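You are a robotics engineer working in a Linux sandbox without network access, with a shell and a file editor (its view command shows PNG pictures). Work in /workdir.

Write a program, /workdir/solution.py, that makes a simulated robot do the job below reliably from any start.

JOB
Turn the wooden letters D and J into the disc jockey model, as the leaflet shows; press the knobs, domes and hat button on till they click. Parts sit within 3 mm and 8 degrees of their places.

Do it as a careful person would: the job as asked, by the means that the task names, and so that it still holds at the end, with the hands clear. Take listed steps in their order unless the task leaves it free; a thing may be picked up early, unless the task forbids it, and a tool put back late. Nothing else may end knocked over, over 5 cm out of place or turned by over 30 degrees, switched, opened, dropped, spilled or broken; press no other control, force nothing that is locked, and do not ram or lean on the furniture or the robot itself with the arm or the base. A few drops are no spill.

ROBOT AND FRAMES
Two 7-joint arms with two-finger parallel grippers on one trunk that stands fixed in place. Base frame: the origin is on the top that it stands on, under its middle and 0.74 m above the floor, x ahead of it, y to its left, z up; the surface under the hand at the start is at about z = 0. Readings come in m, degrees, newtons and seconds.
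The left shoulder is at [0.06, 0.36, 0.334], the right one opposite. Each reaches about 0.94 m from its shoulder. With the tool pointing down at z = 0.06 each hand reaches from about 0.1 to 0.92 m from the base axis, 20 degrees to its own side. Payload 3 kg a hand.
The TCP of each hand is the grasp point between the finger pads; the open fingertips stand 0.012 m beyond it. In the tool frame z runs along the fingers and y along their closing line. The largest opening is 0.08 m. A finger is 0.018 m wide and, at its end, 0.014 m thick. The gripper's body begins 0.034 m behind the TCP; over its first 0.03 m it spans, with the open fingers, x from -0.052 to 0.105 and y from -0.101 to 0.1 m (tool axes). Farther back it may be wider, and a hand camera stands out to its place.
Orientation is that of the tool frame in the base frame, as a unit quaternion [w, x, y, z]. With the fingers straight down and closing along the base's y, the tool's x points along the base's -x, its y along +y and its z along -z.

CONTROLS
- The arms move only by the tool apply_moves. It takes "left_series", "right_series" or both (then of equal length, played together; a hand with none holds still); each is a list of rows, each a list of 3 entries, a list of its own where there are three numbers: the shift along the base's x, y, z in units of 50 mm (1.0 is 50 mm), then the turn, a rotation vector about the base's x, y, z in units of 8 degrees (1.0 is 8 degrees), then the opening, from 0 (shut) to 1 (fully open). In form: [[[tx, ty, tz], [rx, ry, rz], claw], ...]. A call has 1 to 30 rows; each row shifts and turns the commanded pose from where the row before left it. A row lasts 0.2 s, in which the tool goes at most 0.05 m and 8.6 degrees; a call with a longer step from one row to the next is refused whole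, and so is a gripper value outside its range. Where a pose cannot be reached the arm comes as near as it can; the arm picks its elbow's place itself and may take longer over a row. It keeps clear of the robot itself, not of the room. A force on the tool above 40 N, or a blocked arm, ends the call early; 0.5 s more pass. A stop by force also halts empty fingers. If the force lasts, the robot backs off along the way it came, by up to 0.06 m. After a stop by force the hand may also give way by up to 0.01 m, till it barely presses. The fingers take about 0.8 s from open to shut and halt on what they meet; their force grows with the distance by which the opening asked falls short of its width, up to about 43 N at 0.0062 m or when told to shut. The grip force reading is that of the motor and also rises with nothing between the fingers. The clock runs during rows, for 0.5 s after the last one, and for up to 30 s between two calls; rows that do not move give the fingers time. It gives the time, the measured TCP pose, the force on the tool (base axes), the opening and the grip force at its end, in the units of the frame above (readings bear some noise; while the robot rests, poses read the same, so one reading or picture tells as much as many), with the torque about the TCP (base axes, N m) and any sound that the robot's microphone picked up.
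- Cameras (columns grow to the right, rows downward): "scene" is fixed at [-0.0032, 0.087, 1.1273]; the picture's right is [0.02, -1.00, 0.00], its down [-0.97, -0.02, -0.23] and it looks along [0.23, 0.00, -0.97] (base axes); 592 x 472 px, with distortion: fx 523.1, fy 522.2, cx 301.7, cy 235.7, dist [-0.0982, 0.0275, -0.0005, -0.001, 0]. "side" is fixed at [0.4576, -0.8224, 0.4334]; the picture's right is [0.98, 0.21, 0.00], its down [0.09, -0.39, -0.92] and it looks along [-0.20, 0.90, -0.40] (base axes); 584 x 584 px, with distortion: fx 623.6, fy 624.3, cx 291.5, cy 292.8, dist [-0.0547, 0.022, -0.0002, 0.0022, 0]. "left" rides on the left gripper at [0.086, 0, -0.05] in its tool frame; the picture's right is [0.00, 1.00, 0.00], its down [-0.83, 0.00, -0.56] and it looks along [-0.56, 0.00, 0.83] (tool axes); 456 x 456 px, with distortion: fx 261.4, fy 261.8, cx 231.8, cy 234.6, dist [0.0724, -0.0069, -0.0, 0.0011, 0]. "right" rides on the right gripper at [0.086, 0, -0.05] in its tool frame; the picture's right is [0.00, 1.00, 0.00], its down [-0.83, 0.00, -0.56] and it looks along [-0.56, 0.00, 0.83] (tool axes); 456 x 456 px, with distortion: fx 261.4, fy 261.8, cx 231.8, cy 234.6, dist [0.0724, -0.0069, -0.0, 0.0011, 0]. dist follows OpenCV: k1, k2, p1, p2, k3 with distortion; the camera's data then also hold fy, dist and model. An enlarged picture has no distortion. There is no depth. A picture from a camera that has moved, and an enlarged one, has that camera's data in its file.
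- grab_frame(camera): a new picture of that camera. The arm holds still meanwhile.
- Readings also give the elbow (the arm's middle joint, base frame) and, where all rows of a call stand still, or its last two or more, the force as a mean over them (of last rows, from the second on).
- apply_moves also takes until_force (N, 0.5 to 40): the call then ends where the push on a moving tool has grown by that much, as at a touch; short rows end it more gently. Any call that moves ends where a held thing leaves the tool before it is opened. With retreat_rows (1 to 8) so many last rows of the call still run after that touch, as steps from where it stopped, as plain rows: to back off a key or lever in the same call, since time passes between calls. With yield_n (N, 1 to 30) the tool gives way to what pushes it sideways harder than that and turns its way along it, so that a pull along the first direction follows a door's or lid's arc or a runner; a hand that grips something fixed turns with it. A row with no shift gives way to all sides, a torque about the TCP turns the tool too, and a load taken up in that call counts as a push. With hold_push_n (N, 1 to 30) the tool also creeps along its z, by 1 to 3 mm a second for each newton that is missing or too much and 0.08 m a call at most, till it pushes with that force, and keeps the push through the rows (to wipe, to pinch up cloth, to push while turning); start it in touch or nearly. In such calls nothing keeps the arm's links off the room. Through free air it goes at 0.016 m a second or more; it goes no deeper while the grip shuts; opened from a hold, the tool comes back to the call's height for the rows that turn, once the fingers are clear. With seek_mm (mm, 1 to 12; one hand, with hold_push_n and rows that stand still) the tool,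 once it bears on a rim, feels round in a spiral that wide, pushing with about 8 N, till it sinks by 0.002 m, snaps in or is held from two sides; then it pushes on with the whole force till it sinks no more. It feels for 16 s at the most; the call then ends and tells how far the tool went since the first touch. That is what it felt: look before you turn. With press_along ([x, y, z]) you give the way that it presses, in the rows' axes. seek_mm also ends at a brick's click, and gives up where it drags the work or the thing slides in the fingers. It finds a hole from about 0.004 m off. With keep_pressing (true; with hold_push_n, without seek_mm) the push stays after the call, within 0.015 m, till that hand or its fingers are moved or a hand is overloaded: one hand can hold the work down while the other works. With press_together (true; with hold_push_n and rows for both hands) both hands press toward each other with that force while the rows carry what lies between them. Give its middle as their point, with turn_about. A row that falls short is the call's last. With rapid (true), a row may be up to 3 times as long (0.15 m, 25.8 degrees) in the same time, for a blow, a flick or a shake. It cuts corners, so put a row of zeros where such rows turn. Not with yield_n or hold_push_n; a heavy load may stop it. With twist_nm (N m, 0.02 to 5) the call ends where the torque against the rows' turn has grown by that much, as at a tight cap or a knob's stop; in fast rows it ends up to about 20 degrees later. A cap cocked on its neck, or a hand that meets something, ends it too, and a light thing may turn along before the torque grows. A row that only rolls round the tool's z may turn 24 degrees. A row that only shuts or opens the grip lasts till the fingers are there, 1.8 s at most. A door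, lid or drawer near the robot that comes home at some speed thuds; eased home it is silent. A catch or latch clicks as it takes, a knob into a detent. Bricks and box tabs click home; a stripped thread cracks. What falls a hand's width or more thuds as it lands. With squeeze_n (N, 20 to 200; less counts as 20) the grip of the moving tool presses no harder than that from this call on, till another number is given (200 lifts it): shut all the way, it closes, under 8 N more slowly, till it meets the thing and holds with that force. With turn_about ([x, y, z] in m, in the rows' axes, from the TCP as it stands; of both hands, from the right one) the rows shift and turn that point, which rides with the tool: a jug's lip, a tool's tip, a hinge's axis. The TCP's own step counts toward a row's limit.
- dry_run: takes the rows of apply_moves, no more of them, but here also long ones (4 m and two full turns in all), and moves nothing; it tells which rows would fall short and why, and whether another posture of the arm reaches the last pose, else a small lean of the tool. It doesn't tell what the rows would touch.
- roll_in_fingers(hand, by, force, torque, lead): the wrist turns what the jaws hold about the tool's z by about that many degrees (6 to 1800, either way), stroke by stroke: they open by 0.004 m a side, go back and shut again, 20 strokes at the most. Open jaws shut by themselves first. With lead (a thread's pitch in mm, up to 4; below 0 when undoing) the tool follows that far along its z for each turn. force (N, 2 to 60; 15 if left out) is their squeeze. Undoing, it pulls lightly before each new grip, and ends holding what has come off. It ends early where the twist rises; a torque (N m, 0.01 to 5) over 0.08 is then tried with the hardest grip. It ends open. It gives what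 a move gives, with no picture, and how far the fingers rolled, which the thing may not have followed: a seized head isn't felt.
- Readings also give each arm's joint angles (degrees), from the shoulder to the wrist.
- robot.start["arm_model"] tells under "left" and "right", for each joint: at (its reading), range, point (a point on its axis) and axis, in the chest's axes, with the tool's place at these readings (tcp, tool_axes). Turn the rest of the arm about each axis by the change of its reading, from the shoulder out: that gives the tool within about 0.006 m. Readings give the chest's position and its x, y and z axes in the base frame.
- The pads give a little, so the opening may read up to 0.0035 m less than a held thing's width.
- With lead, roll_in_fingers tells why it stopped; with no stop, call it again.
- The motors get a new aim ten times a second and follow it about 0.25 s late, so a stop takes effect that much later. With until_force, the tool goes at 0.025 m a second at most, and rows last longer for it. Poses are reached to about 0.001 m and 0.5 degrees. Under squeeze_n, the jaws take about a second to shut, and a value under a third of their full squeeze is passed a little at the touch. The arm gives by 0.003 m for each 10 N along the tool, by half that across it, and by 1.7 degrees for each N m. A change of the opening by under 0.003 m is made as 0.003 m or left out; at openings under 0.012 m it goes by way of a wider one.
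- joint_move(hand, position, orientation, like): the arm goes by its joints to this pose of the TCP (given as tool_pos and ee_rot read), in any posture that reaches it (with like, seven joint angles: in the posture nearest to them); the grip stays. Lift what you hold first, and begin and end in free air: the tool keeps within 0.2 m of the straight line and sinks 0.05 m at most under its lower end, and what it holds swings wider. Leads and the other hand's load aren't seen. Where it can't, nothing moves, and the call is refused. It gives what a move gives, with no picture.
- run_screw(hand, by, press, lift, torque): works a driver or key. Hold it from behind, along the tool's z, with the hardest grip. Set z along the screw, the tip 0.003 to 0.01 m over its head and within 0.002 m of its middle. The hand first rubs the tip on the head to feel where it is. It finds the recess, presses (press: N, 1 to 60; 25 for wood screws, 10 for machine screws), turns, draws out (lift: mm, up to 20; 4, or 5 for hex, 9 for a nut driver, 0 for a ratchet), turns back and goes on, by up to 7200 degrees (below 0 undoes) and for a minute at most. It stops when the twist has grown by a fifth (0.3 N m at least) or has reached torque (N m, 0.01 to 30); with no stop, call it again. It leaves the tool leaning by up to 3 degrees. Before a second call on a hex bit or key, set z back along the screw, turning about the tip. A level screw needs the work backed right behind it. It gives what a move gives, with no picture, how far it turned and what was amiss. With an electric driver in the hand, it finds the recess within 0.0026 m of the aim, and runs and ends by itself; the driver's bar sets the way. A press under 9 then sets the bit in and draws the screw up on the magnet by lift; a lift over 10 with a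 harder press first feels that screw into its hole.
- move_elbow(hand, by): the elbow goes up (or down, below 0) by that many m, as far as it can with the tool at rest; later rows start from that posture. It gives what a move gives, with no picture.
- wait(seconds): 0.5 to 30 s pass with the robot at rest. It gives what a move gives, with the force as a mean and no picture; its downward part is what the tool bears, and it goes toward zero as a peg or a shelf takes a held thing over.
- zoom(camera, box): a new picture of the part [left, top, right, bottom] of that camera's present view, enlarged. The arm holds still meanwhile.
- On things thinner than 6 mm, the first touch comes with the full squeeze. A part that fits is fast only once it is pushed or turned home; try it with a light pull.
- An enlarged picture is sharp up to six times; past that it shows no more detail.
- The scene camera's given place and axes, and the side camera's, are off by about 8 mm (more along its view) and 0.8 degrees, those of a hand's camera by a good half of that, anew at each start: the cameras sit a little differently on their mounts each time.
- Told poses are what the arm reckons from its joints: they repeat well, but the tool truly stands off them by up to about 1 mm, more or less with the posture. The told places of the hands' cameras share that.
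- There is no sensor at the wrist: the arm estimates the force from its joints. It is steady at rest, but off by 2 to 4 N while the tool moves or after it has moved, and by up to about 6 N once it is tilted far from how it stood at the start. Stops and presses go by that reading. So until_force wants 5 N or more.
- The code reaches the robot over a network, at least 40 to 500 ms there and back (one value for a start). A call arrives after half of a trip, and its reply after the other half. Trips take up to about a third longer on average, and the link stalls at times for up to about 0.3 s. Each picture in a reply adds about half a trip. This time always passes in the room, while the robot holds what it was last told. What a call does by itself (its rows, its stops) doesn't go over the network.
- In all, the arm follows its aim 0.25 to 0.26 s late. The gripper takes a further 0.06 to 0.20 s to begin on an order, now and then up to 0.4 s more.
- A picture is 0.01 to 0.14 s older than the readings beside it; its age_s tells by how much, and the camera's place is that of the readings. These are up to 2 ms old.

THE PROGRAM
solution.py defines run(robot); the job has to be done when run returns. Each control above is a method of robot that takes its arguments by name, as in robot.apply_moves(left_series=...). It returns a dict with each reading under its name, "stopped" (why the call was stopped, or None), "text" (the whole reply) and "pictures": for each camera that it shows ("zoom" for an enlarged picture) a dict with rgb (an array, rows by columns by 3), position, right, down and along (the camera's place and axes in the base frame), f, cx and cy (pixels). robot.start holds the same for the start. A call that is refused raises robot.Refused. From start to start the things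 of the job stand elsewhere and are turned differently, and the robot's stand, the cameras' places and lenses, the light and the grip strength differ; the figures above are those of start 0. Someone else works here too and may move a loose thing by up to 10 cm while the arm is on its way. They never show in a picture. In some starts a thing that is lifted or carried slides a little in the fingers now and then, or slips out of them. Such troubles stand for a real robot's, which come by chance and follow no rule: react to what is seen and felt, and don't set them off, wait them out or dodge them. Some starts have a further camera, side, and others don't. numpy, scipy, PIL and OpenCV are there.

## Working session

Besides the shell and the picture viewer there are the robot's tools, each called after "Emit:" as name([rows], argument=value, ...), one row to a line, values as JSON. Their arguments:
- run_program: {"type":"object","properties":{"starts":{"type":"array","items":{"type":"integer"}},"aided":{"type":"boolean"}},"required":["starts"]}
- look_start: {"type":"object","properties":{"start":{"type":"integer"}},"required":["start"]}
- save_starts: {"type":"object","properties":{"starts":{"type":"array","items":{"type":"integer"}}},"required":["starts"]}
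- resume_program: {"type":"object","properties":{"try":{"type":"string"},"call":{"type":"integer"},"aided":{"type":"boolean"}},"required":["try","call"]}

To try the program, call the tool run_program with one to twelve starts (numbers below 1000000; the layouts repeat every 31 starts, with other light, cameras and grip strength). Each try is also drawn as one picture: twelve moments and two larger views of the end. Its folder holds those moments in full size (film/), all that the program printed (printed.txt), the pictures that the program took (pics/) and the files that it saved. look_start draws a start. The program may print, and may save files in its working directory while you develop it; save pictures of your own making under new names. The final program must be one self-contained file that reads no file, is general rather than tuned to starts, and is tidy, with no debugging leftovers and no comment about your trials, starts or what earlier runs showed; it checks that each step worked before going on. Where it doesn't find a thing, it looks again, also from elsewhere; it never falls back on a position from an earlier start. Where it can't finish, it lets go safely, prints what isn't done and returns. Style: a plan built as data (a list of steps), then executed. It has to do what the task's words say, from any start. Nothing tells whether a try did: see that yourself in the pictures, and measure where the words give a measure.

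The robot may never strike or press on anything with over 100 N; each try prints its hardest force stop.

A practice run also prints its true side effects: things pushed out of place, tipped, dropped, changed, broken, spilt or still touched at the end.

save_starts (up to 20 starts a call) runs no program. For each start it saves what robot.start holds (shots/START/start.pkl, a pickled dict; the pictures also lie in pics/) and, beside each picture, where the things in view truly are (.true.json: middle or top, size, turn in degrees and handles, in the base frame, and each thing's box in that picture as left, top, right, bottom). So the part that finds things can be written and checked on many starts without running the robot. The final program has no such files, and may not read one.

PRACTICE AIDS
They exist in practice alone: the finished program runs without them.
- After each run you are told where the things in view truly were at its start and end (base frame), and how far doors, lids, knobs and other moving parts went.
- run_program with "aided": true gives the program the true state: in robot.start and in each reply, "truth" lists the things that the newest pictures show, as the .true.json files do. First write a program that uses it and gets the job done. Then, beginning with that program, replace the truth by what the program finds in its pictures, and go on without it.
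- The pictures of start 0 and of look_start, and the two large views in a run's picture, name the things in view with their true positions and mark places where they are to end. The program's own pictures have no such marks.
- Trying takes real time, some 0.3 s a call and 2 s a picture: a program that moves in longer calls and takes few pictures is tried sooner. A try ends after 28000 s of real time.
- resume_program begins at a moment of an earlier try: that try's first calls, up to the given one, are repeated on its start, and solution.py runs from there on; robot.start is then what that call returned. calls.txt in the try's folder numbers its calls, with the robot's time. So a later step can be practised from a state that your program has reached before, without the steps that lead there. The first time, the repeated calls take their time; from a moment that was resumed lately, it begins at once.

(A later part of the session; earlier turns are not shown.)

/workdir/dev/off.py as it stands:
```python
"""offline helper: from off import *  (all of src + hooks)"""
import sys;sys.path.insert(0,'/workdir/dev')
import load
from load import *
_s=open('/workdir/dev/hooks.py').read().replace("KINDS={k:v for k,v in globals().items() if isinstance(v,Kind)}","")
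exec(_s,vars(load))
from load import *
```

```bash
cd /workdir && cat src/10_geometry.py | sed -n 1,40p; cat dev/hooks.py dev/build.sh dev/res.sh; cat src/45_fit.py
```

```text
import itertools
from collections import Counter
from contextlib import contextmanager
from dataclasses import dataclass
from functools import cached_property, lru_cache

import cv2
import numpy as np
from scipy import ndimage
from scipy.spatial import ConvexHull, cKDTree
from scipy.spatial.transform import Rotation

cv2.setNumThreads(0)

MM = 0.001
DEG = np.pi / 180
UP = np.array([0.0, 0.0, 1.0])


# ----------------------------------------------------------------------------
# Frames
# ----------------------------------------------------------------------------

def frame(rot=None, pos=None):
    """A 4 x 4 pose (or a stack of them) from a rotation and a position."""
    rot = np.eye(3) if rot is None else np.asarray(rot, float)
    pos = np.zeros(3) if pos is None else np.asarray(pos, float)
    out = np.zeros(np.broadcast_shapes(rot.shape[:-2], pos.shape[:-1]) + (4, 4))
    out[..., :3, :3], out[..., :3, 3], out[..., 3, 3] = rot, pos, 1
    return out


def turn(axis, angle):
    """Rotation matrices about the x (0), y (1) or z (2) axis."""
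    angle = np.asarray(angle, float)
    i, j = (axis + 1) % 3, (axis + 2) % 3
    out = np.zeros(angle.shape + (3, 3))
    out[..., axis, axis] = 1
    out[..., i, i] = out[..., j, j] = np.cos(angle)
    out[..., j, i] = np.sin(angle)


# ---- development hooks
import pickle,time,os,types,traceback
np.set_printoptions(suppress=True,linewidth=200,precision=3)
KINDS={k:v for k,v in globals().items() if isinstance(v,Kind)}
KNAME={v:k for k,v in KINDS.items()}
def pack(o):
    if isinstance(o,View): return dict(_='view',raw=o.raw,focal=o.focal,middle=o.middle,told=o.told,riders=pack(o.riders),balls=o.balls,cam=id(o.camera),corr=o.camera.correction,cov=o.camera.covariance,gain=o.camera.gain)
    if isinstance(o,Body): return dict(_='body',kind=KNAME[o.kind],pose=o.pose,step=o.step and o.step.name)
    if isinstance(o,Kind): return dict(_='kind',kind=KNAME[o])
    if isinstance(o,(list,tuple)): return [pack(x) for x in o]
    if isinstance(o,dict): return {k:pack(x) for k,x in o.items()}
    return o
def unbody(o):
    if isinstance(o,list): return [unbody(x) for x in o]
    return o and Body(KINDS[o['kind']],o['pose'],next((s for s in PLAN if s.name==o.get('step')),None))
def dump(name,**kw): pickle.dump(pack(kw),open(name+'.pkl','wb'))
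T0=time.time();CALLS=[0];CELL=[]
LOG=[None]
def say(*a):
    if LOG[0] is None: LOG[0]=open('log.txt','a') if '/runs/' in os.getcwd() else __import__('sys').stdout
    print('[%4.0f|%4.0f|%4.0f|%d]'%(CELL[0].reply['time'],time.time()-T0,time.process_time(),CALLS[0]),*a,flush=True,file=LOG[0])
def desc(b):
    R=b.pose[:3,:3];return '%s(%.0f,%.0f,%.1f)y%.0f%s'%(KNAME[b.kind][:7],*(b.centre/MM),np.arctan2(R[1,0],R[0,0])/DEG,'' if R[2,2]>.999 else '^%.0f'%(np.arccos(R[2,2])/DEG))
def diff(a,b,axes=np.eye(3)):
    return '%s mm %s deg'%(((b[:3,3]-a[:3,3])@axes/MM).round(2),(vector_of(b[:3,:3]@a[:3,:3].T)@axes/DEG).round(1))
_init=Cell.__init__
def init(self,robot): _init(self,robot);CELL[:]=[self]
Cell.__init__=init
_call=Cell.call
def call(self,name,**kw):
    def note(ok):
        if name=='joint_move': pickle.dump(dict(kw,ok=ok,before=before,after={h.side:h.q for h in self.hands},opening={h.side:h.opening for h in self.hands},t=self.reply['time']),open('moves.pkl','ab'))
    before={h.side:h.q for h in self.hands}
    try: r=_call(self,name,**kw)
    except self.robot.Refused as e: say('   refused',name,str(e)[:90]);note(False);raise
    note(True)
    CALLS[0]+=1;return r
Cell.call=call
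def checkpoint(c,name):
    if not os.path.exists('start.pkl'): pickle.dump(c.start0 if hasattr(c,'start0') else c.robot.start,open('start.pkl','wb'))
    dump('cp_'+name,calls=CALLS[0],clicked=[s.name for s,v in c.clicked.items() if v],reply={k:v for k,v in c.reply.items() if k!='pictures'},corner=c.corner,doubt=c.doubt,cloth=c.cloth,furniture=c.furniture,model=c.model,loose=c.loose,
         hands=[dict(cam=vars(h.camera),offsets=np.array(h.offsets),asked=h.asked_opening,parked=h.parked,drift=h.drift,load=h.load,width=h.load_width) for h in c.hands])
def restore(robot,path):
    d=pickle.load(open(path,'rb'));st=pickle.load(open(os.path.dirname(path)+'/start.pkl','rb'))
    c=Cell(types.SimpleNamespace(start=st));c.start0=st;CALLS[0]=d['calls']
    if robot: c.robot=robot
    c.reply=d['reply'];c.corner,c.doubt,c.cloth=d['corner'],d['doubt'],d['cloth'];c.furniture,c.model,c.loose=(unbody(d[k]) for k in ('furniture','model','loose'))
    c.clicked={s:s.name in d.get('clicked',[s.name]) for s in PLAN}
    for h,s in zip(c.hands,d['hands']):
        h.calibrated=True
        vars(h.camera).update(s['cam']);h.offsets=list(s['offsets']);h.asked_opening,h.parked,h.drift,h.load,h.load_width=s['asked'],s['parked'],s['drift'],unbody(s['load']),s['width']
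    return c
KIT=[s.kind for s in PLAN]
KEPT=[0]
def keep(view,bodies,others):
    if '/runs/' not in os.getcwd(): return
    im=np.clip(view.rgb,0,255).astype('u1').copy()
    for b in bodies:
        e=visible_edges(view,b,[o for o in list(bodies)+list(others) if o is not b],300)
        for p in view.project(carry(b.pose,e.points(b.shape)))[0]: cv2.circle(im,tuple(np.round(p*8).astype(int)),7,(255,0,0) if b.kind is HEADPHONES else (0,255,255),-1,cv2.LINE_AA,3)
    os.makedirs('ov',exist_ok=True);KEPT[0]+=1
    cv2.imwrite('ov/%04d_%d.jpg'%(CALLS[0],KEPT[0]),im[...,::-1],[1,85])
    pickle.dump(pack(dict(view=view,bodies=list(bodies),others=list(others))),open('ov/%04d_%d.pkl'%(CALLS[0],KEPT[0]),'wb'))
def sounds(c): return [l for l in c.reply['text'].split('\n') if not l.startswith(('left','right','chest','time','stopped'))]
def resumed(robot):
    return RESUME and restore(robot,'/workdir/runs/%s/cp_%s.pkl'%RESUME)
RESUME=None
#!/bin/bash
# build.sh dev [files] -> development solution.py (with hooks, #F lines dropped); build.sh -> final program (#D lines dropped)
cd /workdir
if [ $# = 0 ]; then cat src/[1-9]*.py | grep -v '#D$' | sed 's/  #F$//' > solution.py
else shift; cat src/[1-9]*.py dev/hooks.py "$@" | grep -v '#F$' > solution.py; fi
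python -c "compile(open('/workdir/solution.py').read(),'s','exec')" && wc -l solution.py
cat src/[1-9]*.py | grep -oE '^(def|class) \w+|^[A-Z_]+ =' | sed 's/^def //;s/^class //' | sort | uniq -d | sed 's/^/DUPLICATE /'
#!/bin/bash
# res.sh run_dir checkpoint [files]: prepares a resume and prints the call number
cd /workdir; a=$1; b=$2; shift; shift; dev/build.sh dev "$@"; echo "RESUME=('$a','$b')" >> solution.py; python -c "import pickle;print('call',pickle.load(open('runs/$a/cp_$b.pkl','rb'))['calls'])"

def spread(shift, angle, axes=np.eye(4)):
    """A covariance of small motions, from the likely shift in mm and turn in degrees (one value, or one per axis)."""
    root = np.kron(np.eye(2), axes[:3, :3]) * np.r_[np.broadcast_to(shift, 3) * MM, np.broadcast_to(angle, 3) * DEG]
    return root @ root.T


LOOSE = spread(15, 20)
FINE_REACHES = (1.5, 0.8, 0.4)
WIDE_REACHES = (5, 3) + FINE_REACHES


@dataclass
class Fit:
    motion: np.ndarray      # takes the bodies from where they were thought to be to where they show
    covariance: np.ndarray
    support: np.ndarray     # per view, the millimetres of edge that were found and that were sought
    lesson: tuple           # the camera's correction and its covariance after this fit

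    @property
    def share(self):
        return self.support[:, 0].sum() / max(self.support[:, 1].sum(), 1e-6)

    @property
    def last_share(self):
        return self.support[-1, 0] / max(self.support[-1, 1], 1e-6)

    def refutes(self, least_share):
        """Whether the last view should show enough of the bodies to tell, and doesn't."""
        return self.support[-1, 1] > 30 and self.last_share < least_share

    @property
    def evidence(self):
        found, sought = self.support.sum(0)
        return found - 0.8 * (sought - found)


def fit_edges(sightings, others=(), prior=LOOSE, reaches=WIDE_REACHES, count=160, wobble=0.3, blur=0.06, learn=False,
              pivot=None):
    """Moves rigid groups of bodies, one group for each view, all by one motion until their edges match the pictures.

    Each view may be off by a wobble of its own, and each edge by a blur (in mm, like the reaches of the search).
    With learn, the mount of the camera that took all the views is estimated along with it.
    """
    camera = sightings[0][0].camera
    correction = camera.correction
    pivot = sightings[0][1][0].centre if pivot is None else pivot
    size = 12 + 3 * len(sightings)
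    stiffness = np.diag(np.full(size, (wobble * MM) ** -2))
    stiffness[:6, :6] = np.linalg.inv(prior)
    stiffness[6:12, 6:12] = np.linalg.inv(camera.covariance)
    state = np.zeros(size)
    for reach in reaches:
        motion = nudged(np.eye(4), state[:6], pivot)
        rows, support = [], np.zeros((len(sightings), 2))
        for index, (view, bodies) in enumerate(sightings):
            own = slice(12 + 3 * index, 15 + 3 * index)
            group = [body.moved(shifted(motion, state[own])) for body in bodies]
            found = [(body, visible_edges(view, body, [b for b in group if b is not body] + list(others), count))
                     for body in group]
            edges = Edges(*(np.concatenate([getattr(e, name) for _, e in found]) for name in vars(found[0][1])))
            if len(edges.share) < 4:
                continue
            points = np.vstack([carry(body.pose, e.points(body.shape)) for body, e in found])
            pixels, depth = view.project(points)
            scale = view.focal[0] * MM / np.median(depth)
            offsets, clarity = match_edges(view, edges, pixels, max(2.5, reach * scale))
            jacobian = np.zeros((len(points), size))
            jacobian[:, :6] = motion_jacobian(view, points, edges.across, pivot + state[:3])
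            jacobian[:, own] = jacobian[:, :3]
            if learn:
                by_eye = -motion_jacobian(view, points, edges.across, view.eye)
                jacobian[:, 6:12] = (by_eye.reshape(-1, 3) @ view.pose[:3, :3]).reshape(-1, 6)
            noise = max(0.7, max(blur, reach / 4) * scale)
            rows.append((jacobian / noise, (offsets + jacobian @ state) / noise,
                         clarity * edges.weight * min(1, 30 / len(points))))
            close = np.abs(offsets) < max(1.5, 0.3 * scale)
            worth = edges.weight * edges.length / scale
            support[index] = worth @ (close * np.minimum(1, 2 * clarity)), worth.sum()
        information = stiffness
        if rows:
            jacobian, wanted, weight = map(np.concatenate, zip(*rows))
            for width, power in ((3, 1), (2, 1), (1.5, 1), (1.5, 2), (1.5, 2)):
                trust = weight / (1 + ((wanted - jacobian @ state) / width) ** 2) ** power
                information = stiffness + jacobian.T @ (jacobian * trust[:, None])
                state = np.linalg.solve(information, jacobian.T @ (trust * wanted))
        camera.correction = correction @ frame(rot_of(state[9:12]), state[6:9])
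    covariance = np.linalg.inv(information)
    lesson, camera.correction = (camera.correction, covariance[6:12, 6:12]), correction
    return Fit(nudged(np.eye(4), state[:6], pivot), covariance[:6, :6], support, lesson)
```

```bash
cd /workdir && ls runs | tail -14; grep -E "^\[.*\] (==|TROUBLE|take|nudge|review|END|   stopped|   miss|   load|   push|   seek)" runs/036_start45/log.txt | grep -n "REACHIN" | head; cat tmp/h1.py; cat tmp/p13.py
```

```text
033_start62
033_start70
034_start0
035_start0
036_start101
036_start105
036_start106
036_start33
036_start34
036_start35
036_start40
036_start41
036_start45
036_start46
94:[ 660|1165| 182|425] take REACHIN(252,-224,12.6)y-90 left cost 2.15 w 10 lean 0 0 
100:[ 709|1225| 189|452] take REACHIN(252,-225,13.7)y-92 left cost 1.92 w 10 lean 0 0 
111:[ 946|1503| 221|569] review table ['LEG', 'LEG', 'DESK', 'RECORD', 'RECORD', 'MIXER', 'KNOB', 'KNOB', 'TROUSERS', 'SHIRT', 'REACHING_ARM', 'SPEAKER']
134:[2306|3250| 808|1153] review table ['LEG', 'MIXER', 'KNOB', 'KNOB', 'REACHING_ARM', 'RAISED_ARM']
322:[8777|10717|3354|4228] review table ['LEG', 'MIXER', 'KNOB', 'REACHING_ARM', 'RAISED_ARM']
380:[10568|13208|4084|5084] take REACHIN(303,87,8.1)y-62 left cost 2.49 w 10 lean 15 15 
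import sys;sys.path.insert(0,'/workdir/dev')
from off import *
PEGS={'post':(92,-42),'a':(92,79),'b':(-25,89),'c':(-62,-96)}
seen=set()
for f in sorted(glob.glob('/workdir/runs/*/cp_stock.pkl'))[::-1]:
    s=int(f.split('start')[1].split('/')[0])%31
    if s in seen: continue
    d=pickle.load(open(f,'rb'))
    fu=unbody(d['furniture']);lo=unbody(d['loose'])
    if len(fu)<3: continue
    seen.add(s);B=fu[2]
    out=[]
    for b in lo:
        if b.kind in (REACHING_ARM,RAISED_ARM,HEADPHONES,HAT,HEAD):
            P=inverse(B.pose)@b.pose;p=P[:3,3]/MM
            n,dd=min(((k,np.hypot(*(p[:2]-v))) for k,v in PEGS.items()),key=lambda t:t[1])
            out.append('%s(%.0f,%.0f,%.0f y%.0f ^%.0f)%s'%(KNAME[b.kind][:5],*p,np.arctan2(P[1,0],P[0,0])/DEG,np.arccos(min(1,P[2,2]))/DEG,'*'+n if dd<8 else ''))
    print(s,desc(B),' '.join(sorted(out)))
import sys;sys.path.insert(0,'/workdir/tmp')
from p1 import *
c=restore(None,f'runs/{sys.argv[1]}/cp_{sys.argv[2]}.pkl');c.cloth=heaped(c.cloth) if c.cloth[:,2].max()<.046 else c.cloth
st=next(s for s in PLAN if s.name==sys.argv[3]);c.rescues=9;c.setbacks=0
print(sim_step(c,st)[0])
```

```bash
cd /workdir && for d in runs/03[036]_start*; do echo "--- $d"; grep -A14 -E "take REACHIN" $d/log.txt | grep -E "take REACHIN|miss|   load|TROUBLE|stopped" | head -4 | cut -c1-210; done 2>/dev/null | head -150
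```

```text
--- runs/030_start31
[ 993|1613| 254|576] take REACHIN(191,-212,12.6)y-100 left cost 5.92 w 10 lean 30/30
[1044|1664| 255|590]    miss [0.04 0.29 0.06] mm [ 0.1 -0.2 -0.4] deg width 9.2 force 25 [ 2.7 -1.   2.3]
[1048|1673| 255|593]    load [ 0.08  0.06 -0.48] mm [ 0.6  0.3 -0.2] deg firm 0.99 slid 0.79 got 0.99 of 79
[1059|1695| 256|596] TROUBLE reaching arm NoWay('the left arm finds no way there') 
--- runs/030_start32
[ 712|1139| 174|453] take REACHIN(258,-524,12.9)y-92 right cost 3.22 w 10 lean 30/30
[ 730|1159| 174|463]    miss [0.88 0.55 0.38] mm [ 0.3 -0.3 -0.1] deg width 8.8 force 28 [-2.5 -0.3  2.5]
[ 734|1167| 174|466]    load [-0.48  0.1  -1.57] mm [ 1.1  2.1 -0. ] deg firm 1.00 slid 1.00 got 1.00 of 93
[ 737|1174| 175|470]    load [ 0.39 -0.31  0.31] mm [ 4.1  0.7 -1.4] deg firm 0.80 slid 0.91 got 0.91 of 90
--- runs/030_start37
[ 717|1075| 125|422] take REACHIN(256,-336,12.1)y-90 left cost 2.45 w 10 lean 15/15
[ 738|1095| 125|433]    miss [-0.07 -0.62  0.23] mm [-0.  -0.  -0.1] deg width 9.9 force 37 [0.5 0.4 1.6]
[ 742|1102| 125|436]    load [-0.47 -0.34 -0.03] mm [-1.1 -0.1 -0.3] deg firm 0.98 slid 0.99 got 0.98 of 106
[ 751|1118| 126|441]    load [-0.19 -0.43 -0.3 ] mm [-0.8  0.1 -0.5] deg firm 0.94 slid 0.91 got 0.94 of 107
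--- runs/030_start38
--- runs/030_start39
--- runs/030_start42
[ 607| 935| 126|391] take REACHIN(276,-447,12.7)y-84 right cost 3.10 w 10 lean 30/30
[ 627| 956| 126|402]    miss [ 0.67 -0.26  0.81] mm [-0.1 -0.1 -0.1] deg width 8.8 force 26 [ 1.5 -0.1  0.3]
[ 630| 964| 127|405]    load [-0.69 -0.26 -0.27] mm [-1.2 -0.1  1. ] deg firm 0.95 slid 0.94 got 0.95 of 91
[ 634| 972| 127|409]    load [-0.53 -0.21 -0.27] mm [-1.2 -0.1  0.9] deg firm 0.91 slid 0.92 got 0.91 of 90
--- runs/030_start47
[ 777|1239| 227|437] take REACHIN(272,-309,12.4)y-127 left cost 5.44 w 16 lean 0/0
[ 828|1291| 229|449]    miss [-0.31  0.22  0.08] mm [-0.3 -0.2 -0.5] deg width 15.6 force 25 [-1.6 -2.5 -0.6]
[ 832|1298| 229|452]    load [ 0.08  0.11 -0.13] mm [-0.3  0.4 -0.6] deg firm 0.97 slid 0.97 got 0.97 of 81
[ 838|1315| 229|456]    load [-0.09  0.11 -0.02] mm [-0.5  0.2 -0.5] deg firm 0.96 slid 0.93 got 0.96 of 81
--- runs/030_start57
[ 980|1864| 455|484] take REACHIN(222,-393,12.3)y-80 left cost 6.98 w 16 lean 30/30
[1020|1938| 457|496]    miss [ 0.16 -0.66  0.26] mm [-0.1 -0.   0.3] deg width 15.5 force 30 [ 0.7 -3.3  0.6]
[1025|1968| 457|499]    load [-0.28 -0.01 -0.3 ] mm [ 0.2  0.1 -0.4] deg firm 1.00 slid 1.00 got 1.00 of 88
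[1033|1985| 457|503]    load [-0.69 -0.03 -0.12] mm [ 0.3 -0.3 -0.1] deg firm 0.99 slid 0.98 got 0.99 of 88
--- runs/033_start36
[ 634| 868| 111|382] take REACHIN(254,-236,12.5)y-92 left cost 2.91 w 10 lean 0 0 
[ 651| 885| 112|391]    miss [-0.26 -0.03 -0.38] mm [ 0.2  0.2 -0. ] deg width 9.0 force 32 [ 0.5 -1.   1.7]
[ 655| 892| 112|394]    load [-0.88 -0.53 -0.19] mm [-0.3  0.   2.2] deg firm 0.94 slid 0.98 got 0.94 of 57
[ 659| 900| 112|397]    load [-0.49 -0.51 -0.36] mm [-0.4 -0.   2.1] deg firm 0.95 slid 0.96 got 0.95 of 57
--- runs/033_start43
--- runs/033_start44
--- runs/033_start48
[ 691| 996| 132|427] take REACHIN(259,-174,10.2)y-107^17 left cost 3.80 w 10 lean 23 15 
[ 706|1011| 132|436]    miss [-0.78  0.02  0.32] mm [-0.1 -0.1 -0.1] deg width 10.1 force 24 [-0.3  0.5  2.1]
[ 710|1018| 132|439]    load [-0.39  0.07  0.06] mm [ 0.2  0.2 -0.2] deg firm 1.00 slid 1.00 got 1.00 of 80
[ 713|1024| 133|442]    load [-0.11  0.04  0.06] mm [ 0.1  0.4 -0. ] deg firm 0.99 slid 0.99 got 0.99 of 76
--- runs/033_start51
[1115|1911| 471|545] take REACHIN(186,-250,12.2)y-54 left cost 3.01 w 10 lean 30 30 
[1137|1931| 471|559]    miss [-0.18 -0.04 -0.22] mm [0.1 0.  0.2] deg width 8.9 force 37 [ 0.4 -0.6  0.6]
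[1140|1937| 471|562]    load [ 0.23  0.53 -0.43] mm [1.4 0.1 1.7] deg firm 1.00 slid 1.00 got 1.00 of 93
[1143|1943| 471|565]    load [ 0.1   0.5  -0.34] mm [ 1.  -0.   1.3] deg firm 0.97 slid 0.99 got 0.97 of 96
--- runs/033_start59
[ 921|1396| 182|485] take REACHIN(205,-288,11.3)y-90 left cost 3.46 w 10 lean 30 30 
[ 947|1420| 182|502]    miss [1.38 0.36 0.43] mm [ 0.2 -0.  -0.4] deg width 8.3 force 42 [-0.4 -0.2  1.9]
[ 951|1430| 182|505]    load [-0.48  0.13 -0.64] mm [0.5 1.1 0. ] deg firm 0.99 slid 0.99 got 0.99 of 79
[ 955|1436| 183|508]    load [-0.49  0.14 -0.58] mm [0.5 1.  0. ] deg firm 0.99 slid 0.99 got 0.99 of 79
--- runs/033_start62
[ 856|1363| 146|486] take REACHIN(205,-286,11.6)y-90 left cost 4.44 w 10 lean 30 30 
[ 882|1390| 146|503]    miss [ 0.4  -0.27  0.17] mm [ 0.6 -0.1  0.2] deg width 8.5 force 36 [-2.8  0.6  2.8]
[ 886|1398| 147|506]    load [-0.42  0.11 -1.1 ] mm [0.6 1.6 0.1] deg firm 0.95 slid 0.91 got 0.95 of 89
[ 899|1422| 148|515]    load [-0.55  0.07 -1.07] mm [0.6 1.8 0.1] deg firm 0.95 slid 0.85 got 0.95 of 89
--- runs/033_start70
[1024|1870| 510|514] take REACHIN(140,-125,6.2)y15 left cost 3.50 w 10 lean 15 15 
[1053|1897| 511|528] TROUBLE reaching arm Setback('the left hand met something') 
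[1084|1933| 517|545] take REACHIN(140,-125,6.6)y15 right cost 3.66 w 10 lean 30 30 
[1106|1953| 518|556]    miss [ 0.53 -0.33  0.25] mm [ 0.1 -0.1  0.3] deg width 8.8 force 31 [-1.4  2.6  1. ]
--- runs/036_start101
[1255|1785| 323|601] take REACHIN(139,-124,6.3)y15 left cost 3.54 w 10 lean 15 15 
[1286|1803| 323|611]    stopped left stopped in row 12 (left hand): the arm was blocked (arm near the robot's body); the commanded pose is now the measured one [ 0.135 -0.131  0.066] [-0.2 -2.1  0.4] [-1.46  0.
[1286|1803| 323|611] TROUBLE reaching arm Setback('the left hand met something') 
[1336|1861| 337|632] take REACHIN(140,-124,6.2)y15 right cost 3.64 w 10 lean 30 30 
--- runs/036_start105
[ 890|1398| 220|447] take REACHIN(214,-330,10.4)y71^13 left cost 5.17 w 12 lean 10 21 
[ 934|1424| 221|457]    miss [ 0.42 -0.17 -0.56] mm [-0.6  0.5 -0.5] deg width 10.1 force 34 [ 2.1  0.1 -0.8]
[ 938|1429| 221|460]    load [-0.36  0.31 -0.06] mm [-0.8 -0.  -0.5] deg firm 0.97 slid 0.98 got 0.97 of 92
[ 950|1445| 223|465]    load [-0.31  0.25 -0.1 ] mm [-0.5 -0.1 -0.4] deg firm 0.96 slid 0.99 got 0.96 of 89
--- runs/036_start106
[ 930|1447| 273|483] take REACHIN(271,-287,12.3)y-51 left cost 3.00 w 10 lean 0 0 
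[ 959|1466| 274|498]    miss [ 0.31  0.31 -0.46] mm [ 0.1  0.3 -0. ] deg width 9.5 force 26 [-0.1 -1.5  0.4]
[ 963|1472| 274|501]    load [-0.16 -0.15  0.12] mm [-0.4  0.1 -0.2] deg firm 0.94 slid 0.94 got 0.94 of 117
[ 983|1501| 276|510]    load [ 0.42 -0.6   0.88] mm [ 2.5  0.3 -0.1] deg firm 0.95 slid 0.96 got 0.95 of 116
--- runs/036_start33
[ 749|1115| 167|435] take REACHIN(205,-286,12.4)y-90 left cost 3.25 w 10 lean 15 15 
[ 772|1131| 167|445]    miss [-0.21  1.12 -0.23] mm [0.2 0.2 0. ] deg width 9.7 force 45 [ 2.3 -0.8  3.1]
[ 775|1136| 167|448]    load [-0.14  0.93 -0.01] mm [ 0.2 -0.2  1.1] deg firm 0.96 slid 0.96 got 0.96 of 104
[ 780|1143| 168|452]    load [ 0.71 -0.42  0.94] mm [ 9.4  1.8 -0.9] deg firm 0.45 slid 0.88 got 0.88 of 103
--- runs/036_start34
[ 553| 889| 121|394] take REACHIN(255,-335,12.9)y-90 left cost 2.14 w 10 lean 0 0 
[ 581| 907| 121|413]    miss [-0.47 -0.37 -0.71] mm [ 0.1 -0.1  0.1] deg width 9.2 force 34 [-1.1  0.1  0.3]
[ 584| 912| 121|416]    load [-0.37 -0.76 -0.16] mm [-0.3 -0.   2.8] deg firm 0.95 slid 0.95 got 0.95 of 54
[ 590| 923| 122|420]    load [-0.26 -0.7  -0.14] mm [-0.4  0.   2.7] deg firm 0.94 slid 0.97 got 0.94 of 54
--- runs/036_start35
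[1034|1653| 332|530] take REACHIN(253,-456,12.3)y168 right cost 5.93 w 12 lean 15 15 
[1076|1679| 332|540]    stopped right stopped in row 8 (right hand): the force on the tool changed by as much as was asked; the commanded pose now lies on the row's line, as far along as the tool got [ 0.269 -0
[1076|1679| 332|540] TROUBLE reaching arm Setback('the right hand met something') 
[1098|1737| 357|551] take REACHIN(254,-456,13.1)y168 right cost 6.84 w 10 lean 30 30 
--- runs/036_start40
[ 576| 948| 150|379] take REACHIN(260,-555,12.2)y12 right cost 3.37 w 10 lean 17 15 
[ 601| 965| 150|390]    miss [-0.2   0.25 -0.48] mm [-0.4  0.  -0.1] deg width 9.6 force 29 [ 0.  -0.6  0.5]
[ 605| 970| 151|393]    load [ 0.42 -0.37  0.34] mm [-0.5 -0.3 -0.7] deg firm 0.89 slid 0.98 got 0.89 of 122
--- runs/036_start41
[ 518| 810| 114|361] take REACHIN(270,-350,12.2)y115 left cost 3.08 w 12 lean 0 0 
[ 535| 821| 114|370]    miss [0.39 0.06 0.03] mm [-0.5 -0.1 -0.2] deg width 10.3 force 37 [-0.3  0.2  2.7]
[ 539| 825| 114|373]    load [ 1.93  8.68 -0.26] mm [-0.4  0.3  9.8] deg firm 0.21 slid 0.99 got 0.99 of 135
[ 547| 836| 115|377]    load [0.01 0.07 0.06] mm [-0.1 -0.   0.1] deg firm 0.98 slid 0.98 got 0.98 of 135
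--- runs/036_start45
[ 660|1165| 182|425] take REACHIN(252,-224,12.6)y-90 left cost 2.15 w 10 lean 0 0 
[ 689|1185| 183|439]    miss [-0.29 -0.16  0.26] mm [ 0.1  0.1 -0. ] deg width 9.2 force 34 [-1.5 -1.3  4.5]
[ 691|1188| 183|441]    stopped left stopped in row 4 (left hand): the held thing left the tool; the commanded pose is now the measured one [ 0.258 -0.221  0.064] [-0.5 -0.9  1.4] [-1.16  0.61 -0.08 -1.96  0.08
[ 691|1188| 183|441] TROUBLE reaching arm Setback('a part has slipped out of the left hand') 
--- runs/036_start46
[1061|1442| 179|570] take REACHIN(240,-129,12.3)y-48 left cost 2.48 w 10 lean 0 0 
[1080|1456| 180|579]    miss [ 0.72  0.29 -0.75] mm [ 0.1  0.1 -0.1] deg width 9.0 force 40 [-0.7 -0.4  0.4]
[1084|1462| 180|582]    load [0.54 0.44 0.25] mm [ 1.  -0.   2.1] deg firm 1.00 slid 1.00 got 1.00 of 102
[1088|1468| 180|585]    load [0.6  0.46 0.24] mm [0.5 0.1 1.7] deg firm 1.00 slid 0.99 got 1.00 of 101
```

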